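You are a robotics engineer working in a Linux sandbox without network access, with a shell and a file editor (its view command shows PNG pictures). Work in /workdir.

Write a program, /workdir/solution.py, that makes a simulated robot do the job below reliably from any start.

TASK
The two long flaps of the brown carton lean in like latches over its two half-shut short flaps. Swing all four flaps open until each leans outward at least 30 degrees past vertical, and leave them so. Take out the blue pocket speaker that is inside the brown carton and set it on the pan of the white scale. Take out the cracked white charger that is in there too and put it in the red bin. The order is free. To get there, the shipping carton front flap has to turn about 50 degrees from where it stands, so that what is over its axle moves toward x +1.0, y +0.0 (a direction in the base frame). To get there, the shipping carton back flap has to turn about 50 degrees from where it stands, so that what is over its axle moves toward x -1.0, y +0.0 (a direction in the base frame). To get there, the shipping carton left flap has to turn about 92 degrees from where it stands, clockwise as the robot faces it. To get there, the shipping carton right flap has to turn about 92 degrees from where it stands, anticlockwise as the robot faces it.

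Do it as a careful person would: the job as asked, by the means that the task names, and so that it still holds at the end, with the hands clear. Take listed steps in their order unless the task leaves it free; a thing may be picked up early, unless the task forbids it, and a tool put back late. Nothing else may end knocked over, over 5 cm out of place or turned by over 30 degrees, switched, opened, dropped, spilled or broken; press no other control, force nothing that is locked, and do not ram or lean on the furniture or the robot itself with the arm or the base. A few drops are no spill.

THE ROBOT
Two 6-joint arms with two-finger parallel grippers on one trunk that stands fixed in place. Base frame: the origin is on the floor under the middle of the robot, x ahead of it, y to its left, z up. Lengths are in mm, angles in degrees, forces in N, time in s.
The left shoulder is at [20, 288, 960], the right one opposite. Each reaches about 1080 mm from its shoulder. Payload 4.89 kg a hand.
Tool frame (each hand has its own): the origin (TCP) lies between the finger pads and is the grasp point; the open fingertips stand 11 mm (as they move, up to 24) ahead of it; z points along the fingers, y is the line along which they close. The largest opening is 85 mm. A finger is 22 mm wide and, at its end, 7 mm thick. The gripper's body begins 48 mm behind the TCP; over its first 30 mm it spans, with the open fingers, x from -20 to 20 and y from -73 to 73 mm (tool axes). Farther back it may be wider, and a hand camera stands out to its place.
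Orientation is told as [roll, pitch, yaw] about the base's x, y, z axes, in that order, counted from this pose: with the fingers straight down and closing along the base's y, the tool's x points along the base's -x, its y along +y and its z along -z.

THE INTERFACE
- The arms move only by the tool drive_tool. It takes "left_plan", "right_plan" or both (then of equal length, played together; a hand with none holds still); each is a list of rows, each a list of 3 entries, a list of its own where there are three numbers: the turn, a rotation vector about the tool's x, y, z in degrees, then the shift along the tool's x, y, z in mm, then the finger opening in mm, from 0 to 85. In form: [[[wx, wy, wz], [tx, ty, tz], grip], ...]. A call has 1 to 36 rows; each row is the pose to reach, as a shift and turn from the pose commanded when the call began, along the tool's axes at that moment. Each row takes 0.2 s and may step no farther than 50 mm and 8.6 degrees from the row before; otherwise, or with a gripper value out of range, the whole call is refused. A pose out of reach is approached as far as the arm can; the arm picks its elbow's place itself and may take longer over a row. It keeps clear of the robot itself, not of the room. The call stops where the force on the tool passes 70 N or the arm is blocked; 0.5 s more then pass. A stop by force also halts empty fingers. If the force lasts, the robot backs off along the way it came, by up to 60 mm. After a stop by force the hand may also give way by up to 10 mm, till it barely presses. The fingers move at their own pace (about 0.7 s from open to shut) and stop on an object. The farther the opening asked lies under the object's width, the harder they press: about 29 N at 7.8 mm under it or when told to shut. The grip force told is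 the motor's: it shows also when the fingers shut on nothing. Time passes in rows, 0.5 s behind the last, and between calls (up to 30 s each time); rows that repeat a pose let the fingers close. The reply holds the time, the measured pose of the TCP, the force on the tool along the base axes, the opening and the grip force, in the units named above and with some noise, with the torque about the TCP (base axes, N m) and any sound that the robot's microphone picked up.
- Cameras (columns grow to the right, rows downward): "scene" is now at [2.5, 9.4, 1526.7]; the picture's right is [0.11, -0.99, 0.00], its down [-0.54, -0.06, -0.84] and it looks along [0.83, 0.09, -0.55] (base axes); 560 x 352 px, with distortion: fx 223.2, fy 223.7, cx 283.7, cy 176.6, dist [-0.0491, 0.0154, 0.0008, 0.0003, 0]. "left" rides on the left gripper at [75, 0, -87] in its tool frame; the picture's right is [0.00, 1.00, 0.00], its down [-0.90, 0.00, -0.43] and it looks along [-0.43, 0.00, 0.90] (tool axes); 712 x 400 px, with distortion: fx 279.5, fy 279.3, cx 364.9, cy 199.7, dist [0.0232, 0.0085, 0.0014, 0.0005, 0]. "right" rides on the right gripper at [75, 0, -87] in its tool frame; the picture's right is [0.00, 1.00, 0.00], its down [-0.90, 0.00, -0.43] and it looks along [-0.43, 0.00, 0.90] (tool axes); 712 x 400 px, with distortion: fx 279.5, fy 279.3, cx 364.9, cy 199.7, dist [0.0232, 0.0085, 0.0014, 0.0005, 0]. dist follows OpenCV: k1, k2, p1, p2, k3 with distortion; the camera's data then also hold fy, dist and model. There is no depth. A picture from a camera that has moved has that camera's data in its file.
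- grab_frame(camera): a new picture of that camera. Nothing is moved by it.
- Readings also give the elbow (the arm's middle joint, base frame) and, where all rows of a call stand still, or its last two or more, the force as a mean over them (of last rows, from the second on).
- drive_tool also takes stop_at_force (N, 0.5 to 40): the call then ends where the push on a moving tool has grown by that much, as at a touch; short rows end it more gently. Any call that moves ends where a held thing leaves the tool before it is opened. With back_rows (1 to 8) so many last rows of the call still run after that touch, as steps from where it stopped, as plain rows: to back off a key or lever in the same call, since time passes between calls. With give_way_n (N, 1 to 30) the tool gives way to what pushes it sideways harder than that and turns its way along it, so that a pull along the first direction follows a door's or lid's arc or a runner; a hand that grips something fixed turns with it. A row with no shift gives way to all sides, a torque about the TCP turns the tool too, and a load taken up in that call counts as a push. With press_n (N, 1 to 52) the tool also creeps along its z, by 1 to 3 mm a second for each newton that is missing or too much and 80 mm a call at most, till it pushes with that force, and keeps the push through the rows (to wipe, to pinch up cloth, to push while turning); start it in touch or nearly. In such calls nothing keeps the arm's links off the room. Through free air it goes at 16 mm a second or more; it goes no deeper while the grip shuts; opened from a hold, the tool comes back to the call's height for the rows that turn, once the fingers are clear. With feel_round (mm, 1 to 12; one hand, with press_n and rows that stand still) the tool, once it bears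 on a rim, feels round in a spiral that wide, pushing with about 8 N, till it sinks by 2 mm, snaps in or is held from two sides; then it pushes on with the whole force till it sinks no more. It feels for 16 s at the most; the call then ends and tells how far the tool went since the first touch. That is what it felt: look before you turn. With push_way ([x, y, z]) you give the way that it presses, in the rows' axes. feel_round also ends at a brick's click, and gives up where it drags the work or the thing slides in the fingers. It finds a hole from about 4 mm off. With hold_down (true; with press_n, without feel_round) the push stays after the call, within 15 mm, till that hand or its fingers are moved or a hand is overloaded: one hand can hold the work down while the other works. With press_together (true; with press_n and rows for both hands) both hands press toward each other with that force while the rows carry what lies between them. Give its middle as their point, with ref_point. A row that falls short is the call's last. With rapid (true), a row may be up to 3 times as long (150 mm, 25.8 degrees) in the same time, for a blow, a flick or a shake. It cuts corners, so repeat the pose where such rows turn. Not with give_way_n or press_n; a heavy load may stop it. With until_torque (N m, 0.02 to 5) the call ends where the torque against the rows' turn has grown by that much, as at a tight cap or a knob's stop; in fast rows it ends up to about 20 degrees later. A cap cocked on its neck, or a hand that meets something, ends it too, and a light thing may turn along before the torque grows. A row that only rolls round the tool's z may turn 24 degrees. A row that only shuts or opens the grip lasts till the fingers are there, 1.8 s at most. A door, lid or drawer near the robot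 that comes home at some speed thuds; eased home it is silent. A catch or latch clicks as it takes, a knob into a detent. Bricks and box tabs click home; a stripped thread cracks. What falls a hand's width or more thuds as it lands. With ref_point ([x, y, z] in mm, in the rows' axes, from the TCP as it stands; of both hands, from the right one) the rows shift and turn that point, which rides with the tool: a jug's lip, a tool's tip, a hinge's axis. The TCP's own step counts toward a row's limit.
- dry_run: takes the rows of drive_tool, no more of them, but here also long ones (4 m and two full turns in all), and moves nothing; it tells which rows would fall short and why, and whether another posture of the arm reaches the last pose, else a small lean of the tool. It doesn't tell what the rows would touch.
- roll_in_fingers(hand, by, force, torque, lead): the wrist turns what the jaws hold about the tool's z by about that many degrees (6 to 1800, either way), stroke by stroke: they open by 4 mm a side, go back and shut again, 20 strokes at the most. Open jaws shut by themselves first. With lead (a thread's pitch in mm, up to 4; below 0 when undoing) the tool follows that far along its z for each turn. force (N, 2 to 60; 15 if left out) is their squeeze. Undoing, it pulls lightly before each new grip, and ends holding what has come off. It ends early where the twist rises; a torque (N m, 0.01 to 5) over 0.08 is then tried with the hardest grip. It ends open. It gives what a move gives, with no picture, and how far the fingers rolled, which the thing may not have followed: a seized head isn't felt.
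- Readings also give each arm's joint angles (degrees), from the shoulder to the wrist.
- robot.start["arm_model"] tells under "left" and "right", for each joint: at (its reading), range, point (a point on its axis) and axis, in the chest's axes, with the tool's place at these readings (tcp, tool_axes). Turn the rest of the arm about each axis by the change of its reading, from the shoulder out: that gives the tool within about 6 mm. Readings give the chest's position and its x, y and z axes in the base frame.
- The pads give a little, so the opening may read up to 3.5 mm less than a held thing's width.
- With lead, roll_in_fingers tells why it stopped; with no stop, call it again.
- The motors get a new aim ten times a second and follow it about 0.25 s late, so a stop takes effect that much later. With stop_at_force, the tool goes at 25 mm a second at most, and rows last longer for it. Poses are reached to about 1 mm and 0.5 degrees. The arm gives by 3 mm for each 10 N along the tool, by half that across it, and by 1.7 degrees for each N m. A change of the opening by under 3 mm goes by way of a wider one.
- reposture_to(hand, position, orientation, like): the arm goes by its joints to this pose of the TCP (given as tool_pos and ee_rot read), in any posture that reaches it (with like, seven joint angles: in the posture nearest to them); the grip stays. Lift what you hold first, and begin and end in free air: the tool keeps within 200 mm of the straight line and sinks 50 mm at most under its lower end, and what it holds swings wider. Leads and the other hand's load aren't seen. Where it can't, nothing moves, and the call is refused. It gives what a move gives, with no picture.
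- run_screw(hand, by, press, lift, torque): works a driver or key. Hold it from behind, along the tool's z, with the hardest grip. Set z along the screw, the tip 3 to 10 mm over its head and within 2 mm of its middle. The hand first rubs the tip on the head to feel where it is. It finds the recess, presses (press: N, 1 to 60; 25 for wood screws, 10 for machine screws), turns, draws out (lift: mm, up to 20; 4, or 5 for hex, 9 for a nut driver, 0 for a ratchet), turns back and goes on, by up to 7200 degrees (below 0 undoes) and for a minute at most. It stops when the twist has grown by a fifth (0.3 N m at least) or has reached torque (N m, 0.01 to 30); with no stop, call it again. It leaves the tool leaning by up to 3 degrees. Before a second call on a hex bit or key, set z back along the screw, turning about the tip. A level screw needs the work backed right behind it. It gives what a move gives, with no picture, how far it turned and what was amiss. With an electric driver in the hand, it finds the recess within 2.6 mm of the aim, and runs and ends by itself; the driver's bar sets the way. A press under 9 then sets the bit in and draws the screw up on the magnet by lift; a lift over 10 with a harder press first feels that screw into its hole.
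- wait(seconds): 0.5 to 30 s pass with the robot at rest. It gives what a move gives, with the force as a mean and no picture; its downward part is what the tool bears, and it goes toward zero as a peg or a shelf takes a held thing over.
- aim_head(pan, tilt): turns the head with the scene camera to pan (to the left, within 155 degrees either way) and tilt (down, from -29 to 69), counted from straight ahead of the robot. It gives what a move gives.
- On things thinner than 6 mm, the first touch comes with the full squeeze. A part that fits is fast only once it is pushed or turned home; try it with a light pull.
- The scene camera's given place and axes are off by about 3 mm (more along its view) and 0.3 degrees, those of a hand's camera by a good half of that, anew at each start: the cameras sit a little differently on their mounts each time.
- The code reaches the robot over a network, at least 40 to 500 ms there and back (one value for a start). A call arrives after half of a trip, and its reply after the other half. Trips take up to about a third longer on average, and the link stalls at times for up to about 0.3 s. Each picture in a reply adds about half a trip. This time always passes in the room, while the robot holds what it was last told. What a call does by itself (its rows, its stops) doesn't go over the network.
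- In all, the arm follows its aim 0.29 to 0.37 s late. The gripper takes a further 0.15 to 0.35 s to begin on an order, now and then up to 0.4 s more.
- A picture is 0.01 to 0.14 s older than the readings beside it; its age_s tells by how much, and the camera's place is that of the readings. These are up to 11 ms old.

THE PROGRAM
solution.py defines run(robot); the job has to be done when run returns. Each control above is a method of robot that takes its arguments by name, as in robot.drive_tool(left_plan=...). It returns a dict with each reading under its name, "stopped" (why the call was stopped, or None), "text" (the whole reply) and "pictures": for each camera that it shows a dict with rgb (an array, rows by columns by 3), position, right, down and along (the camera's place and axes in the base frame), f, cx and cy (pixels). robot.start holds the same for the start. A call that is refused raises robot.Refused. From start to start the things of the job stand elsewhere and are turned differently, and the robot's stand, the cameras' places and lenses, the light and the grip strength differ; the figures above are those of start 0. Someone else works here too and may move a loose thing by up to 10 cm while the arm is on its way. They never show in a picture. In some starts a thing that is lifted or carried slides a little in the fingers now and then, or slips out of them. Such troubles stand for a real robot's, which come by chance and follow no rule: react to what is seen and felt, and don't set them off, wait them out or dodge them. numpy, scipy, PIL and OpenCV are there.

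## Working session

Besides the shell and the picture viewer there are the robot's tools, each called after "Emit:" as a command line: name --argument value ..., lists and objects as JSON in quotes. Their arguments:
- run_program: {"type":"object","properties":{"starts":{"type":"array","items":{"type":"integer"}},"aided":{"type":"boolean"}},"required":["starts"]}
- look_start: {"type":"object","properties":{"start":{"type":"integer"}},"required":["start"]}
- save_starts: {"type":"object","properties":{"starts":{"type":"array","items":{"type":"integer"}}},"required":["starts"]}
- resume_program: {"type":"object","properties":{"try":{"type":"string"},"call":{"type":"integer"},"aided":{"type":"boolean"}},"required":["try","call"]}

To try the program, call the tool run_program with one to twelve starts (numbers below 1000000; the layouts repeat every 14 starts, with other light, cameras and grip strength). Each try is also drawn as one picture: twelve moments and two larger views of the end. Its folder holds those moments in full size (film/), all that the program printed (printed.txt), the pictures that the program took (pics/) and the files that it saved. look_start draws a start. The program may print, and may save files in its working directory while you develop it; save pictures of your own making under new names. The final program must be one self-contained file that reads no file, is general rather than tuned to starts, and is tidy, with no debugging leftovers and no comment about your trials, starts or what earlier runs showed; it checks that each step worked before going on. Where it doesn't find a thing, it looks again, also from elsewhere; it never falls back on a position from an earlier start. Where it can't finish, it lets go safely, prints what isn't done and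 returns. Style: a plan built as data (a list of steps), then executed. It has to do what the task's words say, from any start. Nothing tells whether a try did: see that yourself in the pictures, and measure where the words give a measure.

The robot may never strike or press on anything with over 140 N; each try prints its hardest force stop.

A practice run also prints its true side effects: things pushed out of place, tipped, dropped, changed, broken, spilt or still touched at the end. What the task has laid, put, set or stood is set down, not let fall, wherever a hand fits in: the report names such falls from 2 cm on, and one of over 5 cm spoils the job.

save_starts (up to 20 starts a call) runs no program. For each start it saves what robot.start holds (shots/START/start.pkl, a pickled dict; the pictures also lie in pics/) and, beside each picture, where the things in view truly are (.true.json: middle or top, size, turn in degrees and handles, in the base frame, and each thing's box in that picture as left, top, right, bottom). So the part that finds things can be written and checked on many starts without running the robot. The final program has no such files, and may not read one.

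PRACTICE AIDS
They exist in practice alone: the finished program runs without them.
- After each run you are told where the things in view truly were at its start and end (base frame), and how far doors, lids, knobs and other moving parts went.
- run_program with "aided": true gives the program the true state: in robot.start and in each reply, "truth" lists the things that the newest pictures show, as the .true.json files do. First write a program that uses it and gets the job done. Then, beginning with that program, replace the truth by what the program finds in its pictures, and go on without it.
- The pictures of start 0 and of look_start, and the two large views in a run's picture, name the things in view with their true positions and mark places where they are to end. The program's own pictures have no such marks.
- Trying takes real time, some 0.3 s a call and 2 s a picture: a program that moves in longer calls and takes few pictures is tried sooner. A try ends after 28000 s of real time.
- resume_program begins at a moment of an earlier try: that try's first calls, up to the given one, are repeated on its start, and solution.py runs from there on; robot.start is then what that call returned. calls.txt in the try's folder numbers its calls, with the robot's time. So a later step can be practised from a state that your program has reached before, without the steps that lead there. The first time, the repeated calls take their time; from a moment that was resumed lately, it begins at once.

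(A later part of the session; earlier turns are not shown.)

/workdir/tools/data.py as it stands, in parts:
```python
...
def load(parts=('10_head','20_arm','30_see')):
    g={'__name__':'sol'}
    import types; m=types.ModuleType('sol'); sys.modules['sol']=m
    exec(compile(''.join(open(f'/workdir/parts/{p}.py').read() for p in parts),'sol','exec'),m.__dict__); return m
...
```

View /tmp/repick.png

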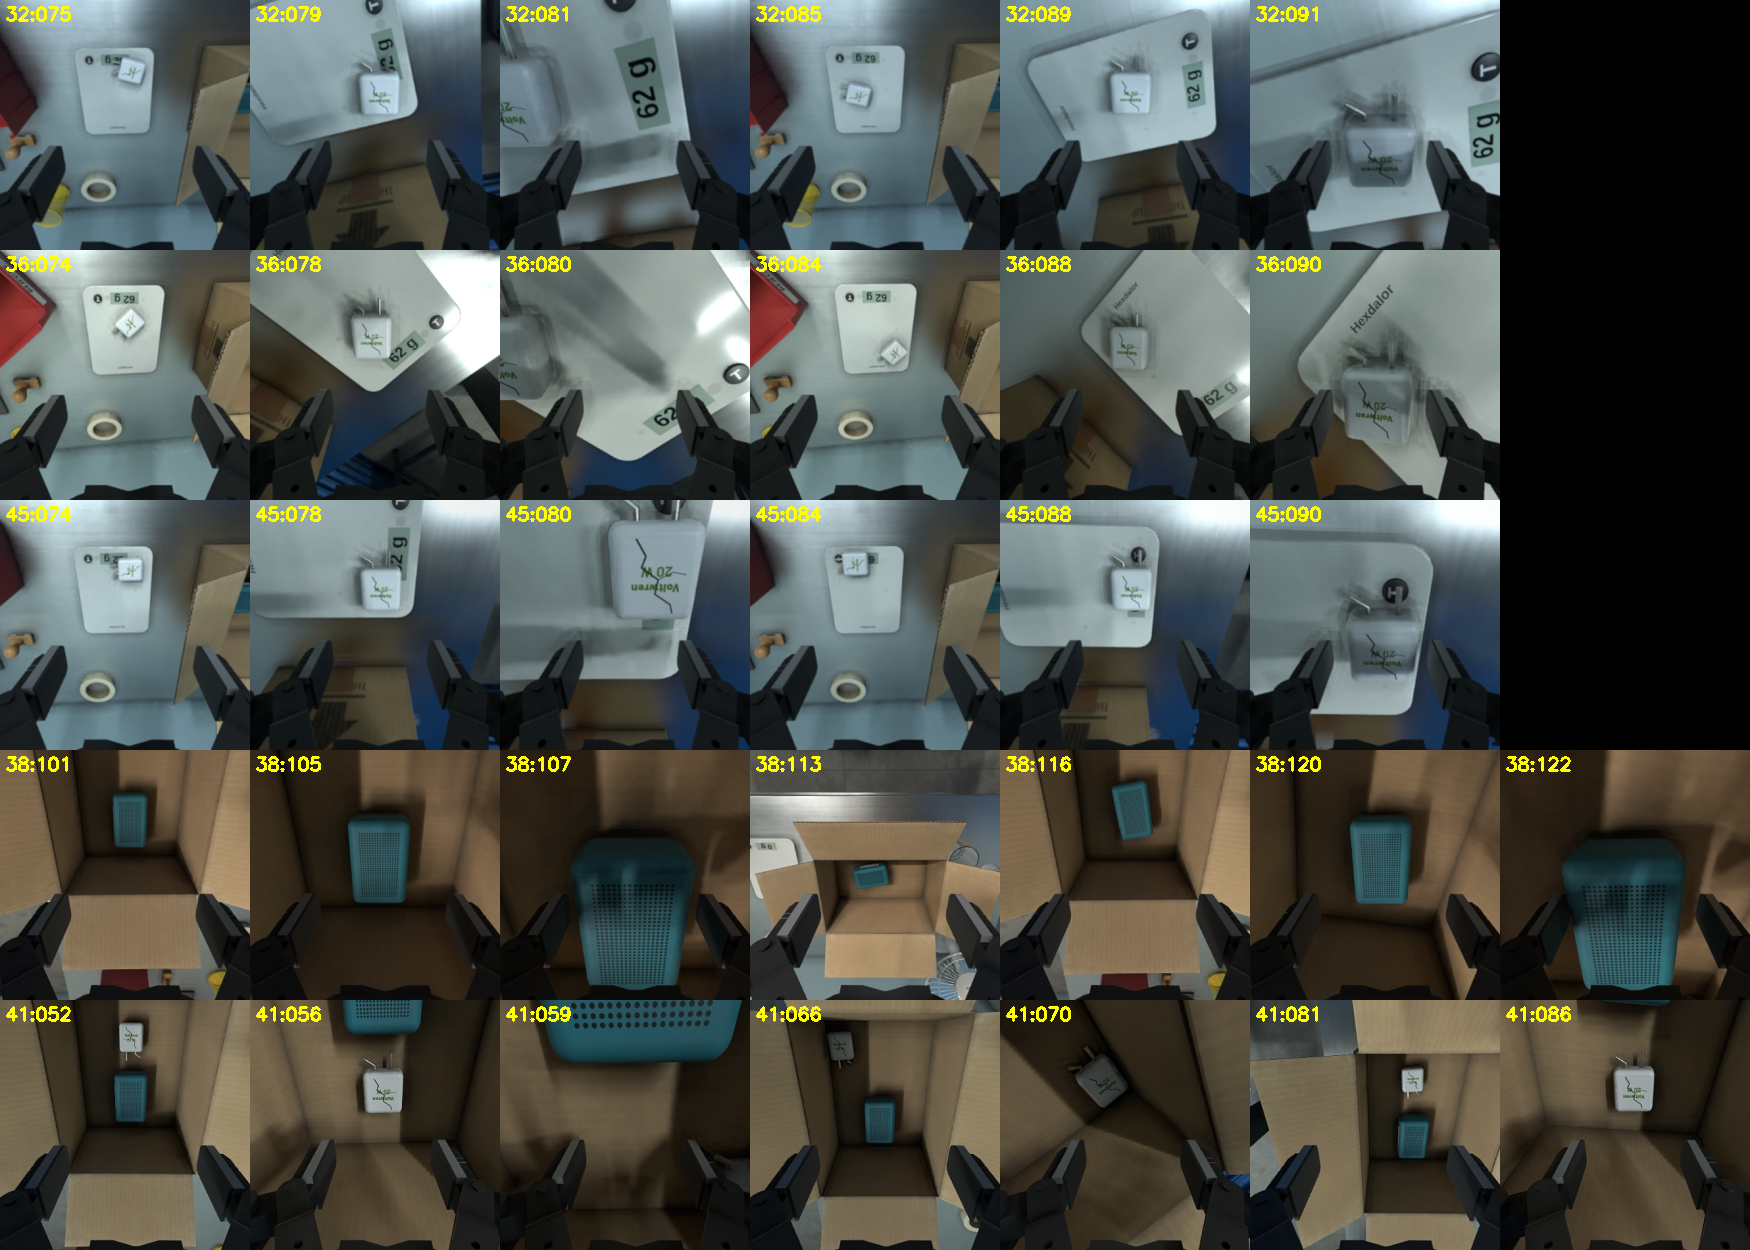

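```bash
cd /workdir && python - <<'E'
import cv2,glob,json,os,numpy as np
C={32:(850,243),33:(750,297),34:(750,216),35:(800,340),36:(850,359),37:(832,250),38:(779,250),39:(682,250),40:(800,263),41:(800,304),44:(788,300),45:(831,250)}
tiles=[]
for s,(cx,cy) in C.items():
    fs=[f for f in sorted(glob.glob(f'runs/010_start{s}/pics/*_scene.png')) if int(os.path.basename(f)[:3])>=45]
    a,b=(cv2.imread(f).astype(np.float32) for f in (fs[0],fs[-1]))
    p=json.load(open(fs[-1][:-4]+'.json')); pos=np.array([v for k,v in p.items() if 'pos' in k][0])
    K=np.array([[p['f'],0,p['cx']],[0,p['fy'],p['cy']],[0,0,1]]); q=K@np.array([p[k] for k in('right','down','along')])@(np.array([cx,cy,1040])-pos); u,v=(q[:2]/q[2]).astype(int)
    cue=lambda im:cv2.GaussianBlur(np.log(im[...,2]+4)-np.log(im[...,0]+4),(0,0),.6)
    d=np.clip(128+400*(cue(b)-cue(a)),0,255).astype(np.uint8)
    t=np.dstack([d]*3)*0.75+b*0.25
    t=cv2.resize(t[v-45:v+45,max(u-95,0):max(u-95,0)+180].astype(np.uint8),(540,270),interpolation=cv2.INTER_CUBIC)
    cv2.putText(t,str(s),(5,22),0,0.8,(0,255,255),2); tiles.append(t)
cv2.imwrite('/tmp/flapdiff.png',np.vstack([np.hstack(tiles[i:i+3]) for i in range(0,12,3)]))
E
```

```text
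(no output)
```

View /tmp/flapdiff.png

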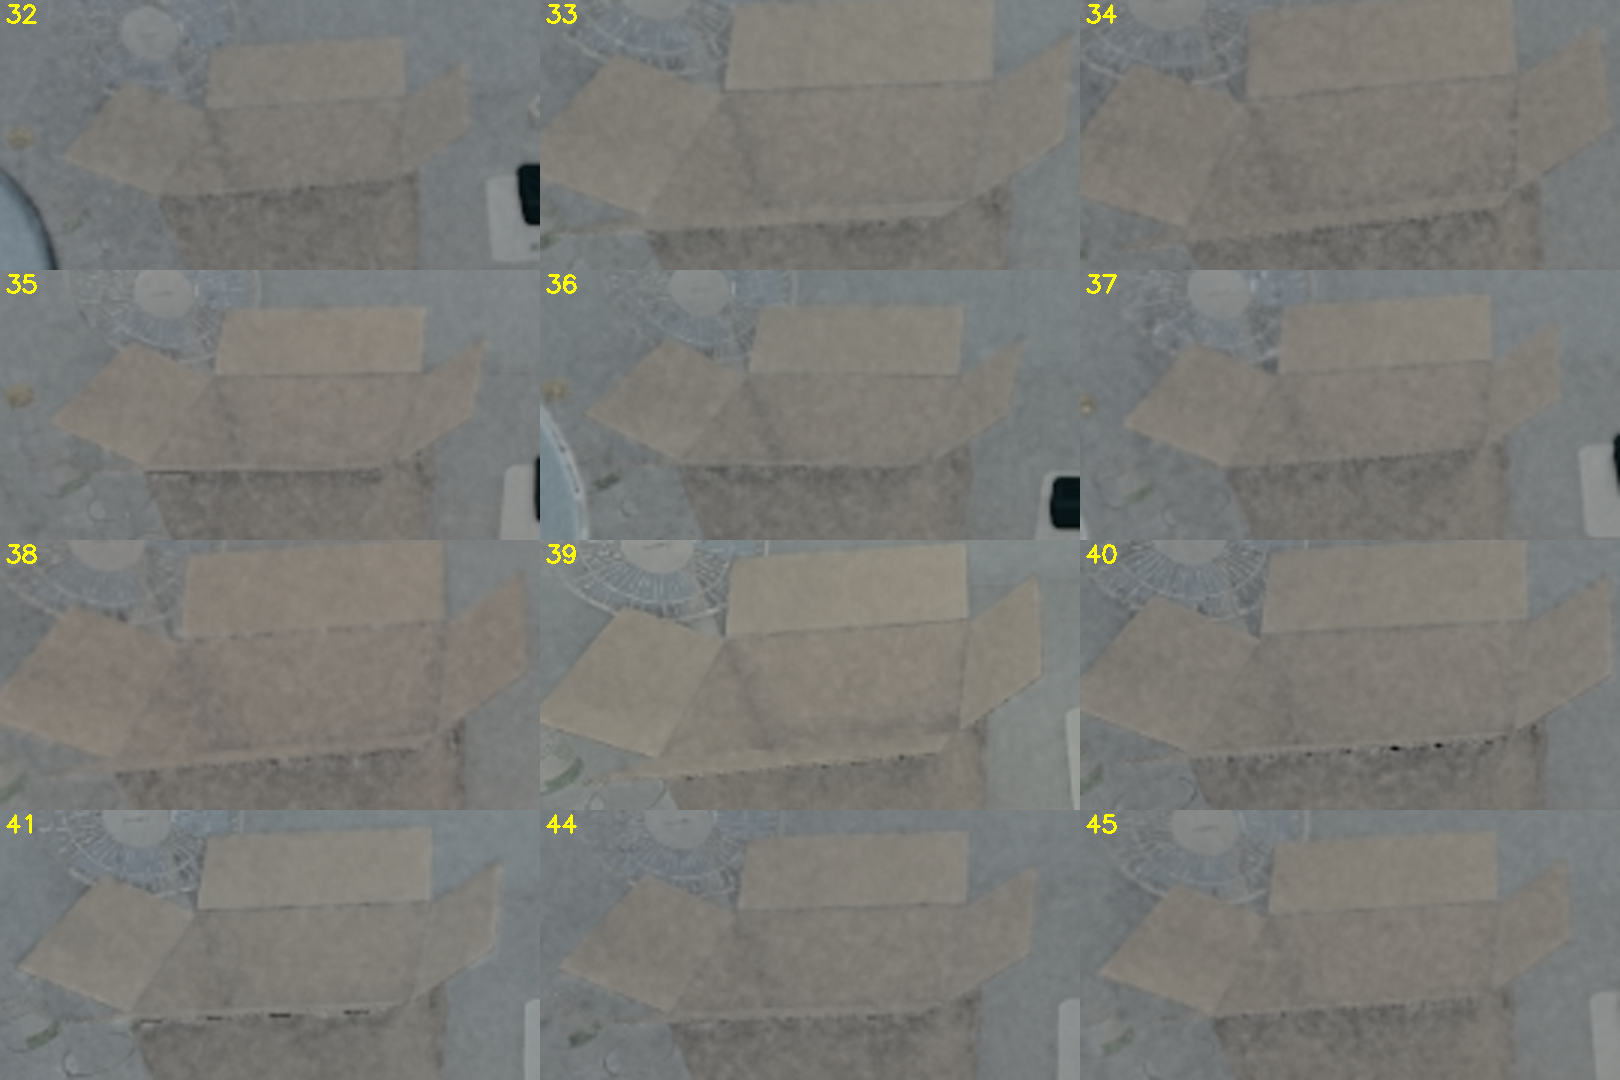

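Emit:
run_program --starts '[42,43]'

```text
start 42: the program ran to its end; ended at 476 s after 145 calls; force stops 0; side effects: none; picture: runs/011_start42/film.png
truly, at the start (base frame, mm): shipping carton front flap middle [860.0, 179.0, 1091.0], turned to -3.1 degrees (shut -90.0, open 60.0); shipping carton back flap middle [640.0, 179.0, 1091.0], turned to -3.1 degrees (shut -90.0, open 60.0); shipping carton left flap middle [750.0, 66.0, 1070.0], turned to -45.3 degrees (shut -90.0, open 60.0); shipping carton right flap middle [750.0, 292.0, 1070.0], turned to -45.3 degrees (shut -90.0, open 60.0); parcel scale pan top [764.0, -171.0, 878.0], turned -90.0 degrees
truly, at the end (base frame, mm): shipping carton front flap middle [911.0, 179.0, 1064.0], turned to 58.7 degrees (shut -90.0, open 60.0); shipping carton back flap middle [590.0, 179.0, 1066.0], turned to 56.8 degrees (shut -90.0, open 60.0); shipping carton left flap middle [750.0, -21.0, 1062.0], turned to 56.2 degrees (shut -90.0, open 60.0); shipping carton right flap middle [750.0, 380.0, 1061.0], turned to 57.9 degrees (shut -90.0, open 60.0); pocket speaker middle [743.0, -158.0, 901.0], turned 180.0 degrees; cracked wall charger middle [667.0, -430.0, 877.0], turned -96.0 degrees; reject bin top [688.0, -434.0, 864.0], turned 174.0 degrees; lid middle [756.0, 539.0, 1070.0], turned 0.0 degrees
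truly, parts that move: shipping carton front flap turns from -90 (shut) to 60 (open) degrees: -3.1 at the start, -3.1 to 58.7 on the way, 58.7 at the end; shipping carton back flap turns from -90 (shut) to 60 (open) degrees: -3.1 at the start, -3.1 to 56.8 on the way, 56.8 at the end; shipping carton left flap turns from -90 (shut) to 60 (open) degrees: -45.3 at the start, -45.8 to 56.2 on the way, 56.2 at the end; shipping carton right flap turns from -90 (shut) to 60 (open) degrees: -45.3 at the start, -45.5 to 57.9 on the way, 57.9 at the end; parcel scale tare button slides from 0 (shut) to 2 (open) mm: -0 at the start, -0 to -0 on the way, -0 at the end; rechargeable fan vanes turns from 0 (shut) to 180 (open) degrees: 0 at the start, 0 to 0 on the way, 0 at the end; rechargeable fan speed dial turns from 0 (shut) to 120 (open) degrees: 0 at the start, 0 to 0 on the way, 0 at the end; gum remover bottle trigger turns from 0 (shut) to 20 (open) degrees: -0 at the start, -0 to -0 on the way, -0 at the end

start 43: the program ran to its end; ended at 330 s after 110 calls; force stops 0; side effects: none; picture: runs/011_start43/film.png
truly, at the start (base frame, mm): shipping carton front flap middle [910.0, 299.0, 1091.0], turned to -3.1 degrees (shut -90.0, open 60.0); shipping carton back flap middle [690.0, 299.0, 1091.0], turned to -3.1 degrees (shut -90.0, open 60.0); shipping carton left flap middle [800.0, 186.0, 1070.0], turned to -45.3 degrees (shut -90.0, open 60.0); shipping carton right flap middle [800.0, 412.0, 1070.0], turned to -45.3 degrees (shut -90.0, open 60.0); pocket speaker middle [800.0, 239.0, 889.0], turned 0.0 degrees; parcel scale pan top [814.0, -51.0, 878.0], turned -90.0 degrees; reject bin top [692.0, -374.0, 864.0], turned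 34.0 degrees
truly, at the end (base frame, mm): shipping carton front flap middle [961.0, 299.0, 1065.0], turned to 58.0 degrees (shut -90.0, open 60.0); shipping carton back flap middle [640.0, 299.0, 1065.0], turned to 57.9 degrees (shut -90.0, open 60.0); shipping carton left flap middle [800.0, 98.0, 1061.0], turned to 57.4 degrees (shut -90.0, open 60.0); shipping carton right flap middle [800.0, 499.0, 1062.0], turned to 56.6 degrees (shut -90.0, open 60.0); pocket speaker middle [800.0, -43.0, 901.0], turned -180.0 degrees; cracked wall charger middle [675.0, -385.0, 877.0], turned -57.0 degrees; reject bin top [692.0, -374.0, 864.0], turned 33.0 degrees
truly, parts that move: shipping carton front flap turns from -90 (shut) to 60 (open) degrees: -3.1 at the start, -3.1 to 58 on the way, 58 at the end; shipping carton back flap turns from -90 (shut) to 60 (open) degrees: -3.1 at the start, -3.1 to 57.9 on the way, 57.9 at the end; shipping carton left flap turns from -90 (shut) to 60 (open) degrees: -45.3 at the start, -45.7 to 57.4 on the way, 57.4 at the end; shipping carton right flap turns from -90 (shut) to 60 (open) degrees: -45.3 at the start, -45.5 to 56.6 on the way, 56.6 at the end; parcel scale tare button slides from 0 (shut) to 2 (open) mm: -0 at the start, -0 to -0 on the way, -0 at the end; rechargeable fan vanes turns from 0 (shut) to 180 (open) degrees: 0 at the start, 0 to 0 on the way, 0 at the end; rechargeable fan speed dial turns from 0 (shut) to 120 (open) degrees: 0 at the start, 0 to 0 on the way, 0 at the end
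```

```bash
cd /workdir && cmp solution.py runs/011_start42/solution.py && echo same; wc -c runs/011_*/printed.txt; python - <<'E'
import cv2,glob,json,os,numpy as np
def tile(f,label):
    im=cv2.imread(f); h,w=im.shape[:2]; im=cv2.resize(im[:,(w-h)//2:(w+h)//2],(215,215),interpolation=cv2.INTER_AREA)
    cv2.putText(im,label,(5,20),0,0.55,(0,255,255),2); return im
for s in (42,43):
    low=[]
    for j in sorted(glob.glob(f'runs/011_start{s}/pics/*.json')):
        p=[v for k,v in json.load(open(j)).items() if 'pos' in k][0]
        if p[2]<1040: low.append(os.path.basename(j)[:-5])
    print(s,'at grip height:',low)
fs=[f for f in sorted(glob.glob('runs/011_start42/pics/*.png')) if 'scene' not in f and int(os.path.basename(f)[:3])>=50]
ims=[tile(f,'42:'+os.path.basename(f)[:5]) for f in fs]
ims+=[tile(f,'43:'+os.path.basename(f)[:5]) for f in [f for f in sorted(glob.glob('runs/011_start43/pics/*.png')) if 'scene' not in f][-3:]]
ims+=[tile(sorted(glob.glob(f'runs/011_start{s}/film/*.png'))[-1],f'{s} end') for s in (42,43)]
while len(ims)%8: ims.append(ims[0]*0)
cv2.imwrite('/tmp/s42.png',np.vstack([np.hstack(ims[i:i+8]) for i in range(0,len(ims),8)]))
E
awk '$1>=36&&$1<=135{printf "%s:%s%s ",$1,$2,($4=="grab_frame"?"P":"")}' runs/011_start42/calls.txt
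```

```text
same
0 runs/011_start42/printed.txt
0 runs/011_start43/printed.txt
0 total
42 at grip height: ['060_left', '077_left', '092_left', '112_right', '122_right', '146_left']
43 at grip height: ['059_left', '080_right', '106_left']
36:119.5P 37:127.5 38:127.8P 39:139.2 40:140.3 41:143.0 42:143.3P 43:149.1 44:149.4P 45:151.8 46:154.7 47:156.5 48:162.0 49:162.2P 50:162.6P 51:170.8 52:171.0P 53:183.2 54:184.3 55:187.0 56:187.3P 57:193.2 58:193.5P 59:195.8 60:198.0 61:200.6 62:206.8 63:207.1P 64:207.4P 65:216.6 66:216.8P 67:228.4 68:231.1 69:231.4P 70:237.1 71:237.4P 72:239.8 73:243.3 74:249.6 75:249.8P 76:250.3P 77:257.9 78:261.3 79:263.2 80:266.6 81:272.5 82:276.8 83:277.1P 84:285.6 85:288.1 86:288.3P 87:294.1 88:294.3P 89:297.9 90:304.1 91:304.3P 92:313.3 93:315.8 94:316.1P 95:322.0 96:322.3P 97:324.6 98:327.9 99:334.6 100:334.9P 101:335.9P 102:343.8 103:347.1 104:349.0 105:352.6 106:355.3 107:355.6P 108:361.7 109:365.6 110:365.9P 111:366.3P 112:375.3 113:375.5P 114:380.1 115:382.6 116:382.8P 117:388.6 118:388.8P 119:391.2 120:394.7 121:403.1 122:404.8 123:405.1P 124:405.6P 125:413.4 126:417.1 127:419.0 128:422.3 129:427.9 130:432.2 131:432.4P 132:439.8 133:443.3 134:443.7P 135:444.1P 
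```

View /tmp/s42.png

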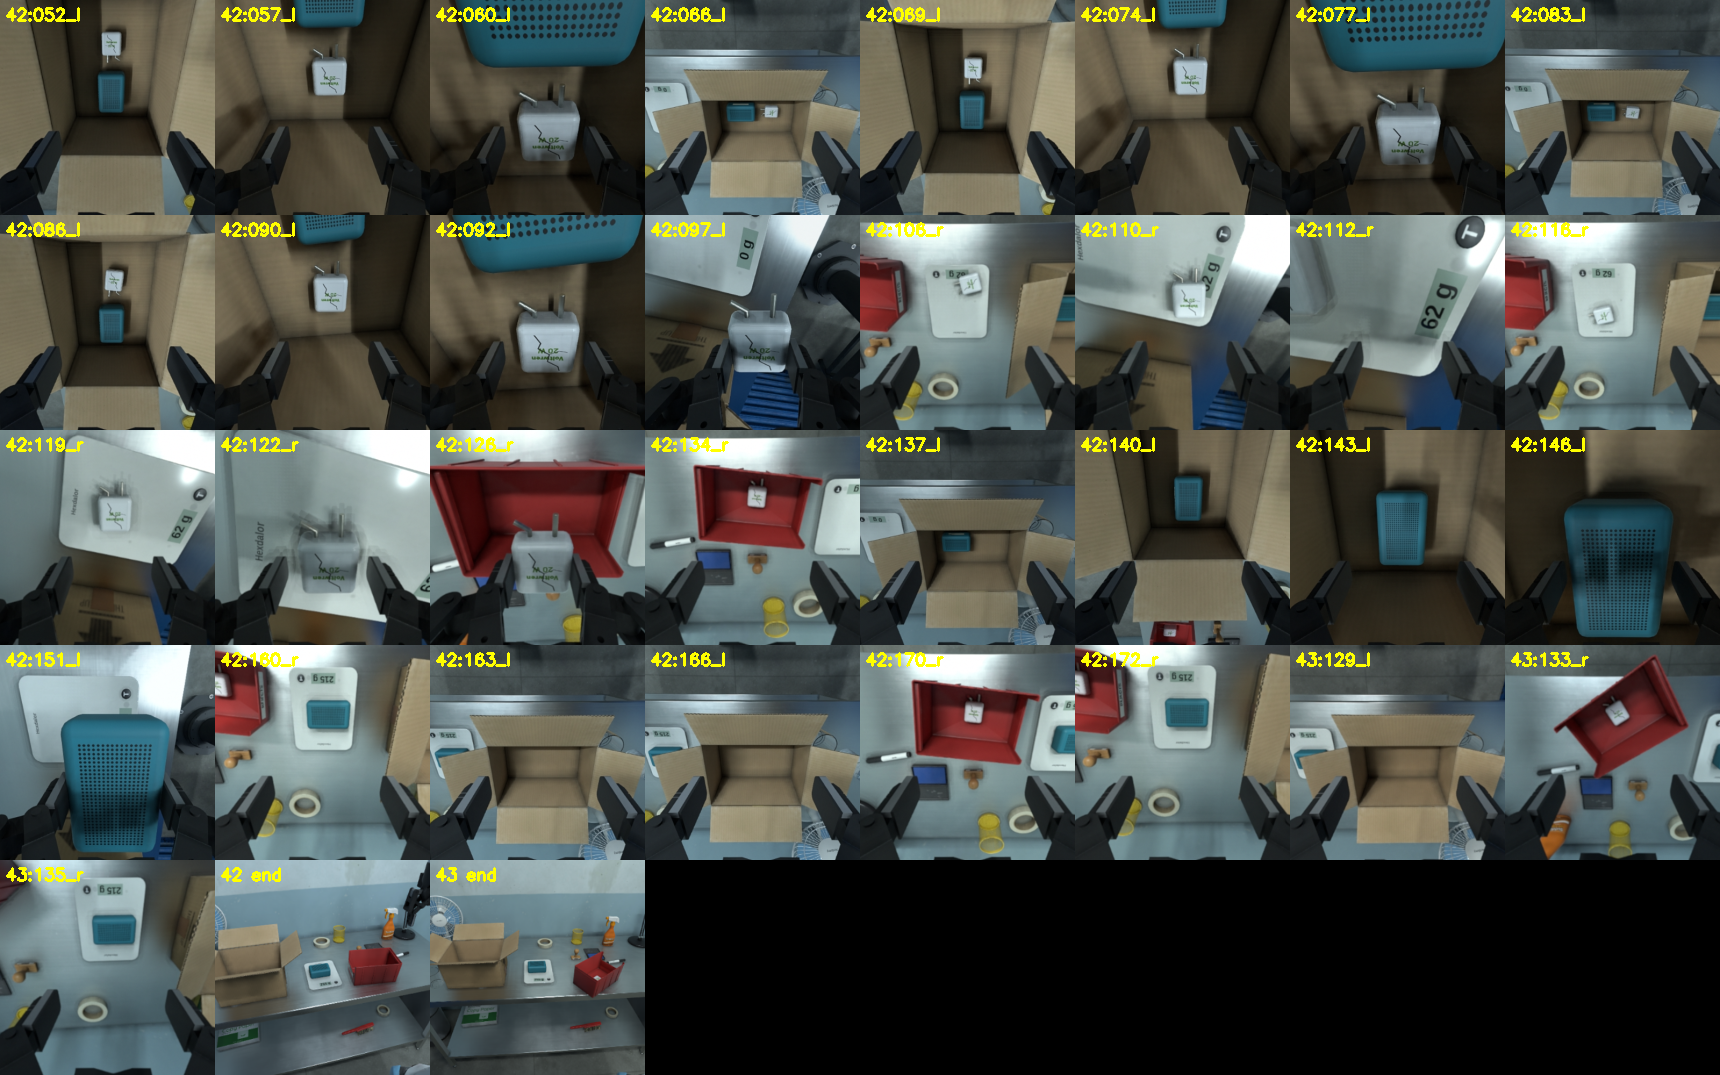

